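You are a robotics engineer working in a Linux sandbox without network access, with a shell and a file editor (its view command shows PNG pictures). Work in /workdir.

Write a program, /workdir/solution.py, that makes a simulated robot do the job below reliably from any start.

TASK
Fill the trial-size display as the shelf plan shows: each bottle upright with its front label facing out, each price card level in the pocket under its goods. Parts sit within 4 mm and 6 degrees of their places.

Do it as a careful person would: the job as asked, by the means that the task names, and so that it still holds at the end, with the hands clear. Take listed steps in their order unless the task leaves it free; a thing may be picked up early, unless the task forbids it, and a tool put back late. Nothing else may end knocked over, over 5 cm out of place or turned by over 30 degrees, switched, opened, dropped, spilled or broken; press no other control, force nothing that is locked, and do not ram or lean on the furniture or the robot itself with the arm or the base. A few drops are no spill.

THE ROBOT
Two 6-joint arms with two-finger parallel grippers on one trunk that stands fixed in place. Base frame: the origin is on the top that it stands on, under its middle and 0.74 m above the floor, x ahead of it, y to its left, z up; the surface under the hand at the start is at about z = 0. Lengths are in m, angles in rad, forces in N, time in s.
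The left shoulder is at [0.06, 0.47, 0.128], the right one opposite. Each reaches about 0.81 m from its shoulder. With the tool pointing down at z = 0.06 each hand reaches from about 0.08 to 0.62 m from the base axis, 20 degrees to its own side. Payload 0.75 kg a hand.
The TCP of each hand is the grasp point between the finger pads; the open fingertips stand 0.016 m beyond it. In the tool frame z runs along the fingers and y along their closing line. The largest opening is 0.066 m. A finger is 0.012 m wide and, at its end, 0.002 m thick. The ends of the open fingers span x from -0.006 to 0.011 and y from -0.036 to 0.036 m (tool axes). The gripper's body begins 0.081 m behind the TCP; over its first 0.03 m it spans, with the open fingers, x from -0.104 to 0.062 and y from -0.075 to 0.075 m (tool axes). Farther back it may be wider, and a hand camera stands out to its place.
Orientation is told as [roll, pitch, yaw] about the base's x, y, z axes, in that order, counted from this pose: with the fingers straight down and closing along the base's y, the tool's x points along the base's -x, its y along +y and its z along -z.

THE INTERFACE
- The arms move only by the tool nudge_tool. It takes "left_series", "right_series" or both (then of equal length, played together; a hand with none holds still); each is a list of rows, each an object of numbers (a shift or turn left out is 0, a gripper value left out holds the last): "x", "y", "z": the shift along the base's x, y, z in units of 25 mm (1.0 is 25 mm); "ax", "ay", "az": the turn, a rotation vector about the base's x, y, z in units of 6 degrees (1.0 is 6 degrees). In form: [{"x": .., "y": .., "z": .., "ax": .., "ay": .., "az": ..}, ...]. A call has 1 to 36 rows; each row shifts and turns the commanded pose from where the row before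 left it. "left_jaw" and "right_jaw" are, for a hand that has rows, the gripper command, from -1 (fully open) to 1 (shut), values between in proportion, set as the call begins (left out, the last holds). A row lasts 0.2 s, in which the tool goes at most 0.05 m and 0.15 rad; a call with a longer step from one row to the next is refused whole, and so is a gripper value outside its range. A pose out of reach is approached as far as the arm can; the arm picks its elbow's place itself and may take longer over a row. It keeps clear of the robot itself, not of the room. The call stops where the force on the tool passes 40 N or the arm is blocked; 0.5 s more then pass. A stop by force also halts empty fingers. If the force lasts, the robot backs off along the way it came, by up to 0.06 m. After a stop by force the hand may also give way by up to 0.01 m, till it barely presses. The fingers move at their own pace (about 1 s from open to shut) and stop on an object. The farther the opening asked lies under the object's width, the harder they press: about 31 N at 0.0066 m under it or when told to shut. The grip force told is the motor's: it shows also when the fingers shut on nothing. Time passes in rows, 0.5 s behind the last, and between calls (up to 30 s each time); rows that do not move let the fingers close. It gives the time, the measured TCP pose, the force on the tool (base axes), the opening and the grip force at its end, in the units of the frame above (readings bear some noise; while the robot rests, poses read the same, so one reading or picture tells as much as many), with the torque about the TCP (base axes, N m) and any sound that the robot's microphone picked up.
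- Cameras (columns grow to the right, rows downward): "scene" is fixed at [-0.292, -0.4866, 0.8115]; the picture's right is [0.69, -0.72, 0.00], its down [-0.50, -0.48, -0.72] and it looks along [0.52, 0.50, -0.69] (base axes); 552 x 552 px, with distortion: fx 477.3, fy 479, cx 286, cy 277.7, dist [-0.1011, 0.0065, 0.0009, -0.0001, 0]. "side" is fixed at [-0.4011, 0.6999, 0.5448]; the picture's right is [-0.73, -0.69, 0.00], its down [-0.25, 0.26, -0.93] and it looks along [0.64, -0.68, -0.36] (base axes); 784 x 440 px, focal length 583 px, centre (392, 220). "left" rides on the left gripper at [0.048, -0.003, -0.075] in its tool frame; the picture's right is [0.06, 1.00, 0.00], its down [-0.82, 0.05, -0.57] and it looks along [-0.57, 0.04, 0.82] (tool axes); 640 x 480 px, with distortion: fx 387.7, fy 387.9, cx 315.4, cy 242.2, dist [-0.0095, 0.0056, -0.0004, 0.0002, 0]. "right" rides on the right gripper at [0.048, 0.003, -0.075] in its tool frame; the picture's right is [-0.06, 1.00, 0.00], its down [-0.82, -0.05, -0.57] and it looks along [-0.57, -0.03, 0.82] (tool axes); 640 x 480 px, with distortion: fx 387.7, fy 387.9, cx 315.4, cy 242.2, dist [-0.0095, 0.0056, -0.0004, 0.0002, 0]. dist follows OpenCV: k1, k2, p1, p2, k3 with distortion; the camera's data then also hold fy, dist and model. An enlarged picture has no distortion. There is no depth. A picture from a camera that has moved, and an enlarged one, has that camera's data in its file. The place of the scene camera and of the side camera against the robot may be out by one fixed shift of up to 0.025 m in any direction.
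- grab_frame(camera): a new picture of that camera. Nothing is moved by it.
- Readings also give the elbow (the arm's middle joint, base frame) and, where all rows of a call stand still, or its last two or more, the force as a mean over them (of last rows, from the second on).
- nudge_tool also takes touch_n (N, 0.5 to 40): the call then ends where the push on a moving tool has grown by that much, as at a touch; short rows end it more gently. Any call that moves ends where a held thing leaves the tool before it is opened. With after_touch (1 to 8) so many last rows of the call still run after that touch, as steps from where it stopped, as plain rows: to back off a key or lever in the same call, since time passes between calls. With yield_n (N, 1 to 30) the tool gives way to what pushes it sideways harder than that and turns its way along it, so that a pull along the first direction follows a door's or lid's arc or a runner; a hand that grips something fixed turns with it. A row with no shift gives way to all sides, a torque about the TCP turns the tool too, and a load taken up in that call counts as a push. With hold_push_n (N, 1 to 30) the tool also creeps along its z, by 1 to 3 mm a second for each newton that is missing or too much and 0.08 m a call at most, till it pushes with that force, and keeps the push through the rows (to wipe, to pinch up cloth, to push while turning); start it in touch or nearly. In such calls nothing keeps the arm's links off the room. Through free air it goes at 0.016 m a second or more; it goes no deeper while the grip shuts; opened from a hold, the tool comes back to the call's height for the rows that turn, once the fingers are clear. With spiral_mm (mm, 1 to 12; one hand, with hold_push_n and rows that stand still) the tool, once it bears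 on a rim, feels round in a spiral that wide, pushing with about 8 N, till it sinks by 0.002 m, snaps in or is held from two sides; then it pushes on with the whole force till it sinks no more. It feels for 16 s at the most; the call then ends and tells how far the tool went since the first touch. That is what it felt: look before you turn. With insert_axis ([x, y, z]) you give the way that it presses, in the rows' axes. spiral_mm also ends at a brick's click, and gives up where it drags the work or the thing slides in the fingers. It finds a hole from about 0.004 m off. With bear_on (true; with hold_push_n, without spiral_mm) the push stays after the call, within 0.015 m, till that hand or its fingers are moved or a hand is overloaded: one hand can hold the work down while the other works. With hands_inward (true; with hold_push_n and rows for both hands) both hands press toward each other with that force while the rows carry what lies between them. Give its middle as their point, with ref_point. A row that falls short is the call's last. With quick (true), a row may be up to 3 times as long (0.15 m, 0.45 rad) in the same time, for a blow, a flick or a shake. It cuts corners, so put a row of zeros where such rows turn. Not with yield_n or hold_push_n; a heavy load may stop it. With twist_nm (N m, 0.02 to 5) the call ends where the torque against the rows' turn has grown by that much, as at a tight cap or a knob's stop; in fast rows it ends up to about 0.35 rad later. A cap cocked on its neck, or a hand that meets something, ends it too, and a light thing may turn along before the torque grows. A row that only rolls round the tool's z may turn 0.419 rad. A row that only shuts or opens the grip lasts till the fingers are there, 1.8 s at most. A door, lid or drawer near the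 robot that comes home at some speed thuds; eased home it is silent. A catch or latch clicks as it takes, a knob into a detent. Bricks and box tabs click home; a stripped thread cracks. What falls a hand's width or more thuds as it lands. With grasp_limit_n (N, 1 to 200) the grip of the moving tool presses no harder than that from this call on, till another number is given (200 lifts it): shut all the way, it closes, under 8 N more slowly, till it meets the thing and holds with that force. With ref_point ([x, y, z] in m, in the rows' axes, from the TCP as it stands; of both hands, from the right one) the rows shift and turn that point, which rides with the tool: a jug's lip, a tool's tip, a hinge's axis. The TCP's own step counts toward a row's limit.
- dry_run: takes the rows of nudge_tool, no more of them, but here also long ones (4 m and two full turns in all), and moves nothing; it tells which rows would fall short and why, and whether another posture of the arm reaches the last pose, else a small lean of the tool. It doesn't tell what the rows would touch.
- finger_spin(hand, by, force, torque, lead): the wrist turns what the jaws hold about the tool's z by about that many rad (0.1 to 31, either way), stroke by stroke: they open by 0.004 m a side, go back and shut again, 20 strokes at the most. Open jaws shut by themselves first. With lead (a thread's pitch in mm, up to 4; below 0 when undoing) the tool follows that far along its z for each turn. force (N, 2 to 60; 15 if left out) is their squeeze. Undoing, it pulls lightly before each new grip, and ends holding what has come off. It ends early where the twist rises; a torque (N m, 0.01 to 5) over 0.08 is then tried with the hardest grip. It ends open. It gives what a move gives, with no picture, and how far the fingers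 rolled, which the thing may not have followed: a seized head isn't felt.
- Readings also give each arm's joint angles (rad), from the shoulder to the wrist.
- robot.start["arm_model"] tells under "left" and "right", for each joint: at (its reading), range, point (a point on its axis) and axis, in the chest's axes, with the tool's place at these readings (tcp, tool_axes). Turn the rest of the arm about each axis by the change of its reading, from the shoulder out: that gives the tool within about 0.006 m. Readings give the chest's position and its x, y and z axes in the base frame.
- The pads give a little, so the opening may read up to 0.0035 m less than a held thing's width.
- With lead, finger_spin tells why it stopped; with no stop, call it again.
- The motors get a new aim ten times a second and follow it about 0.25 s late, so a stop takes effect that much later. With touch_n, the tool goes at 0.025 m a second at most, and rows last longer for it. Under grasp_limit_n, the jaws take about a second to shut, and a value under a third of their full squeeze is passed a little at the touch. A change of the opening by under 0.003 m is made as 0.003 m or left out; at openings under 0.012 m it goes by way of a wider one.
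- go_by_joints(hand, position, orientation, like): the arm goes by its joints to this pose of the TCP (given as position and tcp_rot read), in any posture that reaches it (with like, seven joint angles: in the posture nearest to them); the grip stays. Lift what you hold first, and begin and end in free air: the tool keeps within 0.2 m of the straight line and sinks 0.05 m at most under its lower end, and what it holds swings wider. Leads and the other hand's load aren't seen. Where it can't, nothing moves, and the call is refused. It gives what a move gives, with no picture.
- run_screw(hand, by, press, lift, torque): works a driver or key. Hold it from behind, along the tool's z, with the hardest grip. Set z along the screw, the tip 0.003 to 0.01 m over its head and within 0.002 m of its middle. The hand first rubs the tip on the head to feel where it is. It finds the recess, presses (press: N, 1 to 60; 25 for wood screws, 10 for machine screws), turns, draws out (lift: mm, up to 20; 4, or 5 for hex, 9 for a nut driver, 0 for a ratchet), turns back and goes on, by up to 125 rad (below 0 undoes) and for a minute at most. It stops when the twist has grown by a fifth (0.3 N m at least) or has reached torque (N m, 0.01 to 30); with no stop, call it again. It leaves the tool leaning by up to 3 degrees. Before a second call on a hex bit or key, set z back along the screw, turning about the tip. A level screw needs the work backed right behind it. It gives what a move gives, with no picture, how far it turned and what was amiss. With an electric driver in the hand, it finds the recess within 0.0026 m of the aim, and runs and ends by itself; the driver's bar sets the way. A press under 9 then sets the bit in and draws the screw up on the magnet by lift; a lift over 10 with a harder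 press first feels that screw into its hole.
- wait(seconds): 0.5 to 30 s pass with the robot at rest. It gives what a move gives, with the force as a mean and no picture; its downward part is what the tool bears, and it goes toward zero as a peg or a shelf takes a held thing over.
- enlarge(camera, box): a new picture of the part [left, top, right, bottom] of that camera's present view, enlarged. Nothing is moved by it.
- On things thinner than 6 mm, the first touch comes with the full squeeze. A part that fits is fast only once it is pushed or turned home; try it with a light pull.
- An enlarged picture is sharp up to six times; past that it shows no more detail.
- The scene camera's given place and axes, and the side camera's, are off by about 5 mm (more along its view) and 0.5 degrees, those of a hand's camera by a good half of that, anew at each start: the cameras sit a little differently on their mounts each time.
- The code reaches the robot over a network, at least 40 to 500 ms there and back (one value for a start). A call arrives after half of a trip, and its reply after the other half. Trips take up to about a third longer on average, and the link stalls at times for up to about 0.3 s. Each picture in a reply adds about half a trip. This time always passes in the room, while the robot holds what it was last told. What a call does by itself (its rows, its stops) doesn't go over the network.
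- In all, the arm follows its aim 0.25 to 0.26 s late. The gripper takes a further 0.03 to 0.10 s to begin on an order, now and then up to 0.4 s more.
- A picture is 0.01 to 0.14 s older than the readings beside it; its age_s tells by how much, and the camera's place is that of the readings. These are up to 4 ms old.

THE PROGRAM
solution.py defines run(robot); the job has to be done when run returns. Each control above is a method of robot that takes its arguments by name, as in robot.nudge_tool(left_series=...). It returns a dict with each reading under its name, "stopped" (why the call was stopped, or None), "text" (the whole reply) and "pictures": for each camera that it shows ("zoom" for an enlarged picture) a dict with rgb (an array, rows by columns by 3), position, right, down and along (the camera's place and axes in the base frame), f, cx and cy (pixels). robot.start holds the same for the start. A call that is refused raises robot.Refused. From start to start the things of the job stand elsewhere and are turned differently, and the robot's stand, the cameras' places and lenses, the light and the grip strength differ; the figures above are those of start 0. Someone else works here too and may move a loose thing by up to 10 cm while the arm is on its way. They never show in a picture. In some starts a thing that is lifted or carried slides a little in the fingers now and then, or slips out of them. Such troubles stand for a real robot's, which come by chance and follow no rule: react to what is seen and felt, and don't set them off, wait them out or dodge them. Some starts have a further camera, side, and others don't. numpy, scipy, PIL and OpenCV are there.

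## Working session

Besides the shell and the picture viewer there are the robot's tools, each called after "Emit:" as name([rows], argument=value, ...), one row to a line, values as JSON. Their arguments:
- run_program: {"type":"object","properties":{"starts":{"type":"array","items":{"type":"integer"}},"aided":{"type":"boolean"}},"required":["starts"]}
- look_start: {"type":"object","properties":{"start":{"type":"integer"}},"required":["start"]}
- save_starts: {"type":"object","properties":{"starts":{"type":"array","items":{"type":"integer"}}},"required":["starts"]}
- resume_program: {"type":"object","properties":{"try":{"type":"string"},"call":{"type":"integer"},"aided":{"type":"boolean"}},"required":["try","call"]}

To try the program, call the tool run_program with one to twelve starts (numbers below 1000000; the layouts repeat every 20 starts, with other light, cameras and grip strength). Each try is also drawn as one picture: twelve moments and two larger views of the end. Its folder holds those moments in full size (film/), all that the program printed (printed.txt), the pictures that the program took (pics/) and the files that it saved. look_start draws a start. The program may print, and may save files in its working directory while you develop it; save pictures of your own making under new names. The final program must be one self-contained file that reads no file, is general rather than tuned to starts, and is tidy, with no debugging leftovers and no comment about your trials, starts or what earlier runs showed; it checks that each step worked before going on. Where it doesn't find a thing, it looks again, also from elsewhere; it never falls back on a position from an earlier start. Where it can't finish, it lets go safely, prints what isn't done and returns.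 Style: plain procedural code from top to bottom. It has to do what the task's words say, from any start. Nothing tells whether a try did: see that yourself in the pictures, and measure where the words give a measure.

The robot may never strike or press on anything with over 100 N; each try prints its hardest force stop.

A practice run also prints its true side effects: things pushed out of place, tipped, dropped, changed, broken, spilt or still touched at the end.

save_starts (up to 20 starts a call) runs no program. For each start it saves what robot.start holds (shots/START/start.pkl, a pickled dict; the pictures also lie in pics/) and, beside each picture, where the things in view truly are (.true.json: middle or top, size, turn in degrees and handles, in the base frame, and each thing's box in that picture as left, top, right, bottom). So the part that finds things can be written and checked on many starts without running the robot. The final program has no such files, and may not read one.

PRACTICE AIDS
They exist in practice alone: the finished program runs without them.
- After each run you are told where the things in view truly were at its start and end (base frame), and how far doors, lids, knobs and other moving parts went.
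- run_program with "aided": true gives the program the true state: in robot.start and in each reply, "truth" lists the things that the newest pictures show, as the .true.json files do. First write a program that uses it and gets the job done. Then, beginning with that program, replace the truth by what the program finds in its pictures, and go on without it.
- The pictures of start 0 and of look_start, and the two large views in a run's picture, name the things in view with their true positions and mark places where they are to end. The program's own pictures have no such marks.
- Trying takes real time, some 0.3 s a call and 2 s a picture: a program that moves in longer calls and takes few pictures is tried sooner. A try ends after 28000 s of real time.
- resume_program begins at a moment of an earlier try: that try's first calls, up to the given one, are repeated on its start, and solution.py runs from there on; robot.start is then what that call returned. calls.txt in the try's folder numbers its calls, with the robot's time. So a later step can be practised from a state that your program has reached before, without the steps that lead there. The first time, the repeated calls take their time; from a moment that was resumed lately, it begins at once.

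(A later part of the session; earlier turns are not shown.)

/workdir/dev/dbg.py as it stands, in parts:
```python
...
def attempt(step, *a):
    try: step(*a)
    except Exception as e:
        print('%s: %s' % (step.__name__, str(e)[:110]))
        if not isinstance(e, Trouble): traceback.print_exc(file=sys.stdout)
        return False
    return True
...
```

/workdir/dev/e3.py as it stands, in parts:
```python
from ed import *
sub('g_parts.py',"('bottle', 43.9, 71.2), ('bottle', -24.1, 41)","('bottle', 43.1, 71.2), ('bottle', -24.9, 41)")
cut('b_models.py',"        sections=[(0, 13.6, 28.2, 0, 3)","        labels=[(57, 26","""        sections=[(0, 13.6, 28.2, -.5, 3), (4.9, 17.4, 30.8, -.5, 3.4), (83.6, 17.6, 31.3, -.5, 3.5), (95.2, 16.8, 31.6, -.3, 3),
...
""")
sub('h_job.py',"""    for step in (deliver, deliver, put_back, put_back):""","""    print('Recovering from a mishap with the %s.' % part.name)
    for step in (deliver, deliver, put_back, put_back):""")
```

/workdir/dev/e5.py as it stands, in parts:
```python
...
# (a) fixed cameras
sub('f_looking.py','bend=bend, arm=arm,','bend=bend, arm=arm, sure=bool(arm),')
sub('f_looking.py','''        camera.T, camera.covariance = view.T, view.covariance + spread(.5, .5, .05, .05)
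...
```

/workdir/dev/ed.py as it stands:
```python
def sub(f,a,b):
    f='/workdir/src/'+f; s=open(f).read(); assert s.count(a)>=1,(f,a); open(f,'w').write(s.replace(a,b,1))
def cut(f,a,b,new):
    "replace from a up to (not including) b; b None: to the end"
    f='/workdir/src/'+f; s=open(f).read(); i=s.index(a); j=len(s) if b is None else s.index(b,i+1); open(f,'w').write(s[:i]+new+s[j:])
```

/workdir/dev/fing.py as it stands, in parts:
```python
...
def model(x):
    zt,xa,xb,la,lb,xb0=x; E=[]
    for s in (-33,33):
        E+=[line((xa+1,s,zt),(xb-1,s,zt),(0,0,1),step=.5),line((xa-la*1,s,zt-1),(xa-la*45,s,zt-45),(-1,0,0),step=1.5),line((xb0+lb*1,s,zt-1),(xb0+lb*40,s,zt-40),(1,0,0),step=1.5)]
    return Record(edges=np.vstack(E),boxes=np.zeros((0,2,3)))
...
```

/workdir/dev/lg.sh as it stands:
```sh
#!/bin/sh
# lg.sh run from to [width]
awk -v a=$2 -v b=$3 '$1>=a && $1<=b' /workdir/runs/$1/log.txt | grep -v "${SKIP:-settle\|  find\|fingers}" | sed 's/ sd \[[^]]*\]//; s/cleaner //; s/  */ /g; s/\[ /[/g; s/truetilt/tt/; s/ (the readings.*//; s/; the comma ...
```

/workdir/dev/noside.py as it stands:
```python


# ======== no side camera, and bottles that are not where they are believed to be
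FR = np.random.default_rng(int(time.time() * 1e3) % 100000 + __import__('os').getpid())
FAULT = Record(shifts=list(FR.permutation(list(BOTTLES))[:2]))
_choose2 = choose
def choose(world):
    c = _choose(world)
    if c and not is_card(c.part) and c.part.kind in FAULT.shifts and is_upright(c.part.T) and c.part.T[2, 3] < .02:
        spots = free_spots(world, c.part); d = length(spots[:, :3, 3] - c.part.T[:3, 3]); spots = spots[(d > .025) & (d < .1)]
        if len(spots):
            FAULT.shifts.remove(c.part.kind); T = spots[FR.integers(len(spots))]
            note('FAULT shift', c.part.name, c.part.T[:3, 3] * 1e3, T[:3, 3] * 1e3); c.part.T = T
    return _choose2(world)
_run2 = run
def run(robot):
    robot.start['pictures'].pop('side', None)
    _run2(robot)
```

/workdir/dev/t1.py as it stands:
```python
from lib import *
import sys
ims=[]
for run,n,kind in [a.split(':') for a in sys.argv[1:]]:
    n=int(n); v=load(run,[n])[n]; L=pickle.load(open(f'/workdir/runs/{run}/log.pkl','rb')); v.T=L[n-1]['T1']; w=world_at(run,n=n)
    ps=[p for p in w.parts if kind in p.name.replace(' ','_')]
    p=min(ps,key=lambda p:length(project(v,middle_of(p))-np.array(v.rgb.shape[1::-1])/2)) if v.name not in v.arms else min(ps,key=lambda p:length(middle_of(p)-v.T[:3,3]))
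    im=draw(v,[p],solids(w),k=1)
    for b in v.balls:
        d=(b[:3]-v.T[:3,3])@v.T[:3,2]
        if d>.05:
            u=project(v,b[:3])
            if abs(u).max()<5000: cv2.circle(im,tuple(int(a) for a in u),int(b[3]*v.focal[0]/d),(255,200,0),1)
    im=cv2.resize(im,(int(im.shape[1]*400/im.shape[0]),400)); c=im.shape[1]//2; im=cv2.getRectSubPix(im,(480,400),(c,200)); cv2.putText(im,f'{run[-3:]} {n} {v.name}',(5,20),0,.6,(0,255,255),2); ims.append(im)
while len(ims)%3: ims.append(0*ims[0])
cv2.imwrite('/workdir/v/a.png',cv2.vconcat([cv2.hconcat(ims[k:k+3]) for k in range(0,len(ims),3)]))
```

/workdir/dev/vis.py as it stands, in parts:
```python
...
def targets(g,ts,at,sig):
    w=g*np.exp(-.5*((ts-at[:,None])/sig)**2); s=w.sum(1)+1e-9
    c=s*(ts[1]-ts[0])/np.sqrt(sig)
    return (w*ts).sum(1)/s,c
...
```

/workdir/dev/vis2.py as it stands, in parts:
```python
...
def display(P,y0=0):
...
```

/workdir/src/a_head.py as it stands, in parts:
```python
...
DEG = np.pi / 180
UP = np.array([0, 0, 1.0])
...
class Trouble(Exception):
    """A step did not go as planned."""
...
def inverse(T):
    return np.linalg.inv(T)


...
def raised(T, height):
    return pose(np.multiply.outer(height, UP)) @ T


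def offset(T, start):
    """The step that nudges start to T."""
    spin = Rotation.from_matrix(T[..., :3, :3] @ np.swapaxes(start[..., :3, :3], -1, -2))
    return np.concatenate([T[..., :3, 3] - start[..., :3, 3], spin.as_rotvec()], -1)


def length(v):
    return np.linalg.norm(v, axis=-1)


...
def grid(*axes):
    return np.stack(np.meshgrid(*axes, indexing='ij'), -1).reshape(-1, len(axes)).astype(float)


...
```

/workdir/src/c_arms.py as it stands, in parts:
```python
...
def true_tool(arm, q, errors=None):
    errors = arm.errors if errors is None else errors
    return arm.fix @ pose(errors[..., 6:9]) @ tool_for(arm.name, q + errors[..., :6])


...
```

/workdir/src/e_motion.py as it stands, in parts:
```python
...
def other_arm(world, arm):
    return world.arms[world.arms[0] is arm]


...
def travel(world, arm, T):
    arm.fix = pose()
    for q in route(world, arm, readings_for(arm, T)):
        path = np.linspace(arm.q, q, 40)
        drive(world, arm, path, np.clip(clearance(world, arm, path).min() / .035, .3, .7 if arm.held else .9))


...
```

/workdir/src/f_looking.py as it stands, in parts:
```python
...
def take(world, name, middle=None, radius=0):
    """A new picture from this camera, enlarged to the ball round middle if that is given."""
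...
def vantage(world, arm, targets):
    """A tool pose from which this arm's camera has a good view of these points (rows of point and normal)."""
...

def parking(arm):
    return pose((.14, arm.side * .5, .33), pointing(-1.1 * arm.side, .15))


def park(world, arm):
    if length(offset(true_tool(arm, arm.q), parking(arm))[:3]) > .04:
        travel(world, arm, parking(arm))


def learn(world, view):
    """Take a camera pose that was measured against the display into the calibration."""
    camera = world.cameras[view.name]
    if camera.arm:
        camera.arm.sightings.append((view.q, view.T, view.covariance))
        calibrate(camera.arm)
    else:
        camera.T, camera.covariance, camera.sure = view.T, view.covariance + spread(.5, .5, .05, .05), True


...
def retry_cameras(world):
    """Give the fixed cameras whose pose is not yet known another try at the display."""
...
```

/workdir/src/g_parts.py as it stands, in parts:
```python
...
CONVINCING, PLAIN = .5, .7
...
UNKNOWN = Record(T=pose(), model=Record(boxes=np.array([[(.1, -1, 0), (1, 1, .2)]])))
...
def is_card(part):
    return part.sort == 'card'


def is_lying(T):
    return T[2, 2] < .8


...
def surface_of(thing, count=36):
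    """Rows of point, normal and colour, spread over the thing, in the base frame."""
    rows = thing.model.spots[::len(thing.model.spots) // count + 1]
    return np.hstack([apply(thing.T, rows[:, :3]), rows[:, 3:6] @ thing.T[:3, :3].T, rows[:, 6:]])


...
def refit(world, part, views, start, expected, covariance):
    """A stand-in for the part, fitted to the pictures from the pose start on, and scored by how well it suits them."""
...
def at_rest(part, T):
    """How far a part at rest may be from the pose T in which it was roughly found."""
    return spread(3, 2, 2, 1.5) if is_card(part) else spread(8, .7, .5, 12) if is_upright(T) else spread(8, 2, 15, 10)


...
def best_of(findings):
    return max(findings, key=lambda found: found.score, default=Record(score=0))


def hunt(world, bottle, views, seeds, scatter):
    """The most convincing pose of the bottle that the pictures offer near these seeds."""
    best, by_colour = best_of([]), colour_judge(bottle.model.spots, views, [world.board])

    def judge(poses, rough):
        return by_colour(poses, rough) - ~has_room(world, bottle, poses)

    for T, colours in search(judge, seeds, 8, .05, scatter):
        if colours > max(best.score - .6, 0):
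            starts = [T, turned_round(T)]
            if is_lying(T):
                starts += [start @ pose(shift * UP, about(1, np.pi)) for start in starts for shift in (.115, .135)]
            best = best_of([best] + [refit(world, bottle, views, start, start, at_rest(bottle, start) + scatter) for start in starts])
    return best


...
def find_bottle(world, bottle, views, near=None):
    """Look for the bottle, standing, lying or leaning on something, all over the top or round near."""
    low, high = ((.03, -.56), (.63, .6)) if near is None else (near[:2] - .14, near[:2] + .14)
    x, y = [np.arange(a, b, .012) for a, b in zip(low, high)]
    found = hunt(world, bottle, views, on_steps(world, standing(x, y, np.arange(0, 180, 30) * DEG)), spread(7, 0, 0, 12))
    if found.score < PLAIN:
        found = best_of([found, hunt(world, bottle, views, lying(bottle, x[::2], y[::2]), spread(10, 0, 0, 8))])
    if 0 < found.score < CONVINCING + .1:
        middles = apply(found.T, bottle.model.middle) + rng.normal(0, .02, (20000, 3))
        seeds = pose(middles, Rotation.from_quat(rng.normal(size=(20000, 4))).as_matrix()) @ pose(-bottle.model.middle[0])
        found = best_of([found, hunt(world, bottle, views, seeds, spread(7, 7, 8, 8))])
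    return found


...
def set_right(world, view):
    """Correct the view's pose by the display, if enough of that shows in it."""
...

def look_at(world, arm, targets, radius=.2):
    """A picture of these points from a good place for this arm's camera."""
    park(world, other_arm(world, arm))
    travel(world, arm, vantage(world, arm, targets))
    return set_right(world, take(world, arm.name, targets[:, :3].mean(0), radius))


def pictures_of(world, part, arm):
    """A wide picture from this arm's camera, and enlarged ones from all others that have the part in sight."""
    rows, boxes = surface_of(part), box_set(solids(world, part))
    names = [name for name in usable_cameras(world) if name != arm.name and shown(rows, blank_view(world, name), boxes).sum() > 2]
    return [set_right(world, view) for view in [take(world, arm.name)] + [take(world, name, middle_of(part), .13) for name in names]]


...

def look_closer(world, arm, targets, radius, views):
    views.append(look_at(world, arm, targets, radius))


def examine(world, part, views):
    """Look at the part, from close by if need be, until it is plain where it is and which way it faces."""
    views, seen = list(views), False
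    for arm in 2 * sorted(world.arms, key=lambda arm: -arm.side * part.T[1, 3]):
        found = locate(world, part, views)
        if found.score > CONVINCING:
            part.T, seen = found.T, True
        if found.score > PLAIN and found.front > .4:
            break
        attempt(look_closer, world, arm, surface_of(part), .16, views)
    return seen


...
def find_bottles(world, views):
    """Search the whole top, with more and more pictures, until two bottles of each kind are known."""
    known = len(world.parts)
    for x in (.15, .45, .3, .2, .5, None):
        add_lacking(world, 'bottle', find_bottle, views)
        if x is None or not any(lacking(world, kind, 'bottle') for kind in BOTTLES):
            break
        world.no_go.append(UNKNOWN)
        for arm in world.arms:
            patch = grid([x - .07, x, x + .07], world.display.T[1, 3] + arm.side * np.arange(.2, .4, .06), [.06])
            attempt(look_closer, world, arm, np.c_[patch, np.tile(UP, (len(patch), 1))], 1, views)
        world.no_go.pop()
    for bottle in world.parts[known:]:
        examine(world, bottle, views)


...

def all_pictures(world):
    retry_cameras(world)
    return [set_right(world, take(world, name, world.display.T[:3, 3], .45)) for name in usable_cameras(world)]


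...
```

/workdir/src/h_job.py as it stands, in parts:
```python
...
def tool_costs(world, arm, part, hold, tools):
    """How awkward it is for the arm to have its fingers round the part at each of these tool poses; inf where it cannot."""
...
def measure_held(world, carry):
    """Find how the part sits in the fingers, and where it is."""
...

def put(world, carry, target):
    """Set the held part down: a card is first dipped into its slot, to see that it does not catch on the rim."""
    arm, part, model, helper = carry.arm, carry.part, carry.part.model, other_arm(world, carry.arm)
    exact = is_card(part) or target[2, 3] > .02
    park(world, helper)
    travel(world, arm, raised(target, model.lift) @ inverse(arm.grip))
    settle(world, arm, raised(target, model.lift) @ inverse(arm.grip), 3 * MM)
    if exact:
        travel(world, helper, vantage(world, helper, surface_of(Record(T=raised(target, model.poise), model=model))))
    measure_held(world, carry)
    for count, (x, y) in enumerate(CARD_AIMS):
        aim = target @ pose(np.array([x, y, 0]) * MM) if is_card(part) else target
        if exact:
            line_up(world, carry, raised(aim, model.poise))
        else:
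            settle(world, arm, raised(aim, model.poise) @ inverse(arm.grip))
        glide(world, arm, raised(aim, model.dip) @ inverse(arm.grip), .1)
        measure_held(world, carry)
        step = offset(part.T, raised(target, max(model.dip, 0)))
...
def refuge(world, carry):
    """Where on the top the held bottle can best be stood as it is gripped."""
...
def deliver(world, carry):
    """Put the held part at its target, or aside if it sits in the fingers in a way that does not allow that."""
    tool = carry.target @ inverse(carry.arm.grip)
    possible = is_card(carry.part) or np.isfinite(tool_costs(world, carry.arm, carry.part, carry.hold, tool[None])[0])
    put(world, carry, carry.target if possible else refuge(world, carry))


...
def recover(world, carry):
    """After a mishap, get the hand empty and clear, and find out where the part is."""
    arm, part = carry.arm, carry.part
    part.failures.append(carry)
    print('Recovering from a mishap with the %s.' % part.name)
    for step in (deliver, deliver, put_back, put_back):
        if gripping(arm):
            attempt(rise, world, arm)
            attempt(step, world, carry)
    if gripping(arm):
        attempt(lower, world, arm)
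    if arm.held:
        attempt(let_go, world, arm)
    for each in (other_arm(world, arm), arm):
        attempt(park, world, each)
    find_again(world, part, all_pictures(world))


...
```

```bash
cd /workdir && SKIP="fingers\|  find\|settle\|to go" dev/lg.sh 027_start171 1821 1960 200; grep -B12 -A3 "PRINT deliver: out" runs/027_start174/log.txt | sed 's/ sd \[[^]]*\]//; s/cleaner //; s/  */ /g' | cut -c1-170 | grep -v fingers;  grep -B3 -A7 "seen in the fingers" runs/027_start197/log.txt | sed 's/ sd \[[^]]*\]//; s/cleaner //; s/  */ /g' | cut -c1-200 | grep -v "fingers [0-9]"; cd dev; python3 t1.py 027_start171:298:floor_cleaner_bottle 027_start171:299:floor_cleaner_bottle 027_start171:300:floor_cleaner_bottle
```

```text
1821 held44 floor bottle im298-298 score 0.38 q 0.37 col 0.06 front 0.0 at [163.6 223. 29. ] -179 tilt 6 | err [9.7 -0.4 -1.6] yaw -2 tt 0 moved [13.7 0.4 -1.6 0.4 -6.1 0.5] le27/63
1821 PRINT Recovering from a mishap with the floor bottle.
1829 held44 floor bottle im299-299 score 0.37 q 0.36 col 0.06 front 0.0 at [163.7 226.5 25.3] -180 tilt 6 | err [9.7 -0.4 -0.2] yaw -2 tt 1 moved [14. 1.3 -0.8 0.8 -6.2 0.1] le31/78
1836 held44 floor bottle im300-300 score 0.37 q 0.36 col 0.06 front 0.0 at [163.1 225.8 25.5] -180 tilt 6 | err [9.3 -0.1 -0. ] yaw -2 tt 1 moved [14.3 1.5 -1. 0.8 -6.2 0.4] le31/76
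1846 held44 floor bottle im301-303 score 0.55 q 0.48 col 0.19 front 0.0 at [145.8 210.2 27.1] 167 tilt 1 | err [-0.2 -0.3 -1. ] yaw -0 tt 0 moved [-2.2 1.4 -2. 0.2 -0.9 2. ] le15/51 sc39/82 ri59/96
1859 held44 floor bottle im304-306 score 0.55 q 0.46 col 0.23 front 0.0 at [150.1 208.9 -2. ] 165 tilt 0 | err [-0.5 -0.6 -1.1] yaw 1 tt 0 moved [-0.2 -0.2 -0. -0.1 -0.1 0.4] le15/54 sc38/84 ri61/104
1873 locate floor bottle im307-309 score 0.61 q 0.48 col 0.32 front 0.0 at [149.8 208.9 -1. ] 165 tilt 0 | err [-0.8 -0.3 -0.1] yaw 0 tt 0 moved [-0.2 -0.1 -1. -0.1 -0.3 -0.5] le55/129 sc57/119 ri60/1
1888 AGAIN floor bottle
1888 locate floor bottle im310-312 score 0.72 q 0.52 col 0.46 front 0.0 at [149.5 208.5 -0.8] 164 tilt 0 | err [-1.1 -0.8 0. ] yaw 0 tt 0 moved [-0.3 -0.4 0.1 0.1 0. -0.2] sc75/159 ri51/110 le59/82
1900 locate floor bottle im310-313 score 0.84 q 0.54 col 0.51 front 1.0 at [149.3 208.4 -0.7] 164 tilt 0 | err [-1.1 -0.8 0.1] yaw -0 tt 0 moved [-0.2 -0. 0.1 -0. 0.2 -0.2] sc75/159 ri52/111 le61/83 l
1904 watch fl 0.74/0.2
1904 CARRY call 1023 floor bottle left cost 0.8 thick 24 [149.3 208.4 -0.7] -> [334.7 223. 41. ] az -165 pitch -0 cpu 0.0
1924 locate floor bottle im317-319 score 0.62 q 0.47 col 0.34 front 0.0 at [150. 208.8 -1.3] 165 tilt 0 | err [-0.5 -0.4 -0.4] yaw 0 tt 0 moved [0.7 0.4 -0.5 -0. -0.1 0.5] le51/130 sc77/159 ri62/107
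1382 settle 0 [ 0. -0.3 -1.2 -0.2 0.2 0.1] [ 0. -0.3 -1.2 -0.2 0.2 0.1] [-2.2, -2.3, -3.7]
1394 held1 toilet bottle im232-234 score 1.02 q 0.62 col 0.56 front 1.4 at [304.1 58.3 67.8] -1 tilt 6 | err [-0.3 -0.3 0.4] yaw -1 truetilt 6 moved [-0.7 16.2 -0.5 6.1 -
1394 to go [-0.8 15.5 26.8 5.9 0. -1.1]
1408 settle 6 [-0.6 0.1 21. 5.9 0. -1.1] [-0.5 -0.4 -1.2 -0.2 0.1 0.2] [-3.6, -5.8, -4.5]
1412 held1 toilet bottle im235-237 score 0.98 q 0.59 col 0.52 front 2.0 at [304.1 42. 46. ] 1 tilt 0 | err [-1.5 -0.4 1. ] yaw -0 truetilt 0 moved [-0.1 0.1 0.2 -0.1 -0.3
1412 to go [-0.7 -0.7 5. -0.3 -0.2 0.7]
1425 settle 6 [-1.4 -0. -1. -0.3 -0.2 0.7] [ 0.1 0. 1.9 0. -0.1 0. ] [-8.1, -12.1, -7.4]
1428 held1 toilet bottle im238-240 score 1.01 q 0.60 col 0.56 front 2.0 at [305.4 43.3 49.3] 0 tilt 0 | err [-1. 0.4 0.3] yaw -1 truetilt 1 moved [ 0.3 0.4 0.5 0. -0. -0.
1428 to go [ 0.6 0.6 8.3 0.1 -0.1 -0. ]
1434 held1 toilet bottle im241-243 score 1.01 q 0.60 col 0.56 front 2.0 at [305.2 42.8 42. ] 0 tilt 1 | err [-1.6 -0.3 1. ] yaw -1 truetilt 0 moved [ 0.1 -2.6 0.4 -1.1 -0
1434 to go [ 0.3 0. 1. -0.5 -0.3 -0.1]
1439 PRINT deliver: out of the right arm's reach
1439 PRINT Recovering from a mishap with the toilet bottle.
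1466 AGAIN toilet bottle
1466 locate toilet bottle im244-246 score 0.79 q 0.49 col 0.42 front 0.6 at [305.2 43.6 41.2] 1 tilt 0 | err [-0.6 -0.3 0.2] yaw -0 truetilt 0 moved [-0. 0.8 0.2 0.1 0.4 
475 held44 disinfectant bottle im66-66 score 0.47 q 0.71 col -0.00 front 0.0 at [254.8 483.1 164.6] -121 tilt 86 | err [ 0. -1.1 2.5] yaw -2 truetilt 85 moved [ 1.2 -1.9 -7.5 -3.7 2.7 -1.2] le53/66
475 to go [-129.4 274.3 93.4 90.2 35.5 -83.7]
475 PRINT pick: the disinfectant bottle is not to be seen in the fingers
475 PRINT Recovering from a mishap with the disinfectant bottle.
498 settle 0 [ 0.4 -1.5 0.9 -0.1 0.1 -0.1] [ 0.4 -1.5 0.9 -0.1 0.1 -0.1] [2.9, -3.2, -1.2]
510 held1 disinfectant bottle im67-69 score 0.74 q 0.64 col 0.44 front 1.4 at [393.5 203.2 101.4] -1 tilt 5 | err [-1. -0.5 1.1] yaw 0 truetilt 5 moved [ 9.1 -4. 0.8 -1.6 -4.2 0.5] le30/65 sc79/113 ri
510 to go [ 9.3 -5.6 30.2 -1.8 -4.2 0.3]
517 settle 3 [-0.4 -1.6 23. -1.8 -4.2 0.3] [-0.1 0.2 -0.3 -0.2 0.2 0.2] [1.5, -2.3, -2.6]
520 held44 disinfectant bottle im70-72 score 0.67 q 0.59 col 0.48 front 0.4 at [385.2 210.2 77.3] -0 tilt 1 | err [-0.1 1. 1.2] yaw 1 truetilt 0 moved [ 1.5 1.7 0.4 0.6 -0.6 0.4] le20/35 sc41/73 ri76/
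520 to go [ 1. 1.4 6.1 0.4 -0.5 0.6]
```

View /workdir/v/a.png

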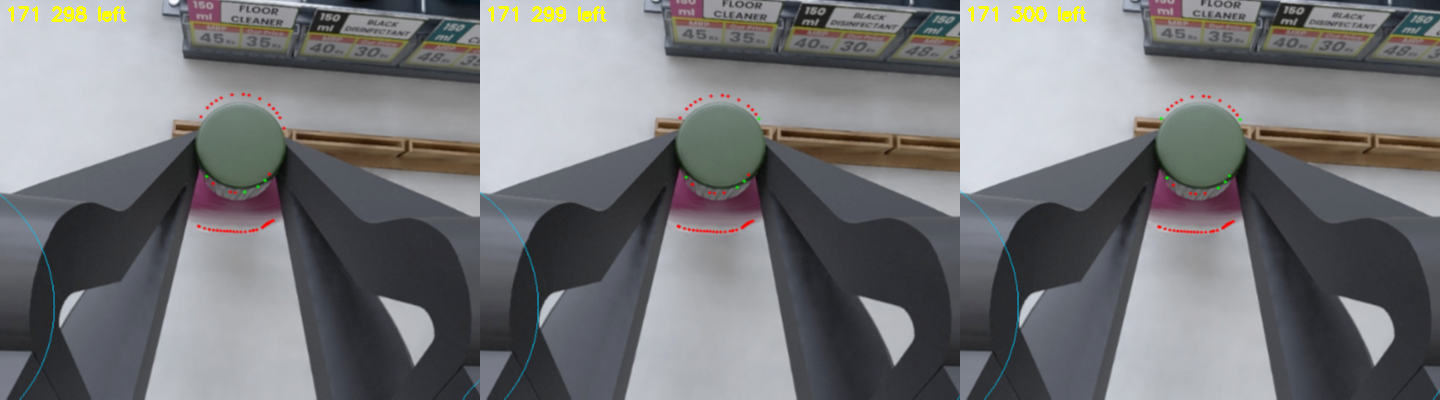

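```bash
cd /workdir/dev && python3 - <<'E'
from ed import *
sub('g_parts.py','''def hunt(world, bottle, views, seeds, scatter):''','''def weighed(found):
    """The finding, with its score lowered if it meets hardly more edge points than it would by chance."""
    in_view, met = found.support.sum(0)
    found.score *= np.interp(met - .2 * in_view, (15, 60), (.3, 1))
    return found


def hunt(world, bottle, views, seeds, scatter):''')
sub('g_parts.py','''            best = best_of([best] + [refit(world, bottle, views, start, start, at_rest(bottle, start) + scatter) for start in starts])
''','''            for start in starts:
                best = best_of([best, weighed(refit(world, bottle, views, start, start, at_rest(bottle, start) + scatter))])
''')
sub('g_parts.py','''def examine(world, part, views):''','''def look_from_above(world, arm, targets, radius, views):
    """Look closer, but keep high enough for a bottle whose place is not known."""
    park_both(world)
    world.no_go.append(UNKNOWN)
    attempt(look_closer, world, arm, targets, radius, views)
    park_both(world)
    world.no_go.pop()


def examine(world, part, views):''')
sub('g_parts.py','''        attempt(look_closer, world, arm, surface_of(part), .16, views)
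    return seen''','''        attempt(look_closer if seen or is_card(part) else look_from_above, world, arm, surface_of(part), .16, views)
    return seen''')
sub('g_parts.py','''        world.no_go.append(UNKNOWN)
        for arm in world.arms:
            patch = grid([x - .07, x, x + .07], world.display.T[1, 3] + arm.side * np.arange(.2, .4, .06), [.06])
            attempt(look_closer, world, arm, np.c_[patch, np.tile(UP, (len(patch), 1))], 1, views)
        world.no_go.pop()
''','''        for arm in world.arms:
            patch = grid([x - .07, x, x + .07], world.display.T[1, 3] + arm.side * np.arange(.2, .4, .06), [.06])
            look_from_above(world, arm, np.c_[patch, np.tile(UP, (len(patch), 1))], 1, views)
''')
sub('g_parts.py','''def all_pictures(world):
    retry_cameras(world)''','''def all_pictures(world):
    """Pictures of the whole top from every camera, with the arms out of the way."""
    park_both(world)
    retry_cameras(world)''')
sub('g_parts.py','''.16, views)
        park(world, arm)
    add_lacking''','''.16, views)
    add_lacking''')
sub('f_looking.py','''def learn(world, view):''','''def park_both(world):
    for arm in sorted(world.arms, key=lambda arm: true_tool(arm, arm.q)[0, 3]):
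        attempt(park, world, arm)


def learn(world, view):''')
sub('h_job.py','''    for each in (other_arm(world, arm), arm):
        attempt(park, world, each)
''','')
sub('h_job.py','''    for arm in world.arms:
        attempt(park, world, arm)
    if not''','''    park_both(world)
    if not''')
sub('h_job.py','''    if found.score < PLAIN:
        swings''','''    if found.score < PLAIN or is_lying(carry.origin):
        swings''')
sub('h_job.py','''    if exact:
        travel(world, helper, vantage(world, helper, surface_of(Record(T=raised(target, model.poise), model=model))))
    measure_held(world, carry)
''','''    if exact or part.failures:
        attempt(turn_camera_to, world, helper, surface_of(Record(T=raised(target, model.poise), model=model)))
    grip = arm.grip
    measure_held(world, carry)
    if length(offset(arm.grip, grip)[3:]) > 8 * DEG and not can_put(world, carry, target):
        raise Trouble('the %s has swung in the fingers' % part.name)
''')
sub('h_job.py','''def put(world, carry, target):''','''def can_put(world, carry, target):
    """Whether the arm has the reach and the room to set the part down at target, as it sits in the fingers."""
    tool = target @ inverse(carry.arm.grip)
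    return is_card(carry.part) or np.isfinite(tool_costs(world, carry.arm, carry.part, carry.hold, tool[None])[0])


def put(world, carry, target):''')
sub('h_job.py','''    tool = carry.target @ inverse(carry.arm.grip)
    possible = is_card(carry.part) or np.isfinite(tool_costs(world, carry.arm, carry.part, carry.hold, tool[None])[0])
    put(world, carry, carry.target if possible else refuge(world, carry))''','''    put(world, carry, carry.target if can_put(world, carry, carry.target) else refuge(world, carry))''')
sub('f_looking.py','''def parking(arm):''','''def turn_camera_to(world, arm, targets):
    travel(world, arm, vantage(world, arm, targets))


def parking(arm):''')
cut('g_parts.py','def look_at(','def pictures_of(','''def look_closer(world, arm, targets, radius, views):
    """Add to the views a picture of these points from a good place for this arm's camera."""
    park(world, other_arm(world, arm))
    turn_camera_to(world, arm, targets)
    views.append(set_right(world, take(world, arm.name, targets[:, :3].mean(0), radius)))


''')
sub('g_parts.py','''def look_closer(world, arm, targets, radius, views):
    views.append(look_at(world, arm, targets, radius))


''','')
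E
grep -n "look_at\|park(" ../src/*.py; cd ..; ./mk.sh dev/dbg.py dev/noside.py
```

```text
../src/f_looking.py:84:def park(world, arm):
../src/f_looking.py:139:        park(world, arm)
../src/g_parts.py:197:    park(world, other_arm(world, arm))
../src/h_job.py:198:    park(world, other_arm(world, arm))
../src/h_job.py:241:    park(world, helper)
../src/h_job.py:330:    park(world, other_arm(world, arm))
../src/h_job.py:338:    park(world, arm)
```

```bash
cd /workdir && cat mk.sh && wc -l src/*.py solution.py && ./mk.sh dev/dbg.py dev/noside.py && cat dev/noside.py && df -h . | tail -1
```

```text
#!/bin/sh
cd /workdir; cat src/?_*.py "$@" > solution.py; python3 -m py_compile solution.py && rm -rf __pycache__
   103 src/a_head.py
   228 src/b_models.py
    96 src/c_arms.py
   307 src/d_vision.py
   227 src/e_motion.py
   168 src/f_looking.py
   381 src/g_parts.py
   372 src/h_job.py
  2025 solution.py
  3907 total


# ======== no side camera, and bottles that are not where they are believed to be
FR = np.random.default_rng(int(time.time() * 1e3) % 100000 + __import__('os').getpid())
FAULT = Record(shifts=list(FR.permutation(list(BOTTLES))[:2]))
_choose2 = choose
def choose(world):
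    c = _choose(world)
    if c and not is_card(c.part) and c.part.kind in FAULT.shifts and is_upright(c.part.T) and c.part.T[2, 3] < .02:
        spots = free_spots(world, c.part); d = length(spots[:, :3, 3] - c.part.T[:3, 3]); spots = spots[(d > .025) & (d < .1)]
        if len(spots):
            FAULT.shifts.remove(c.part.kind); T = spots[FR.integers(len(spots))]
            note('FAULT shift', c.part.name, c.part.T[:3, 3] * 1e3, T[:3, 3] * 1e3); c.part.T = T
    return _choose2(world)
_run2 = run
def run(robot):
    robot.start['pictures'].pop('side', None)
    _run2(robot)
/dev/vda        252G   11G   72G  13% /
```

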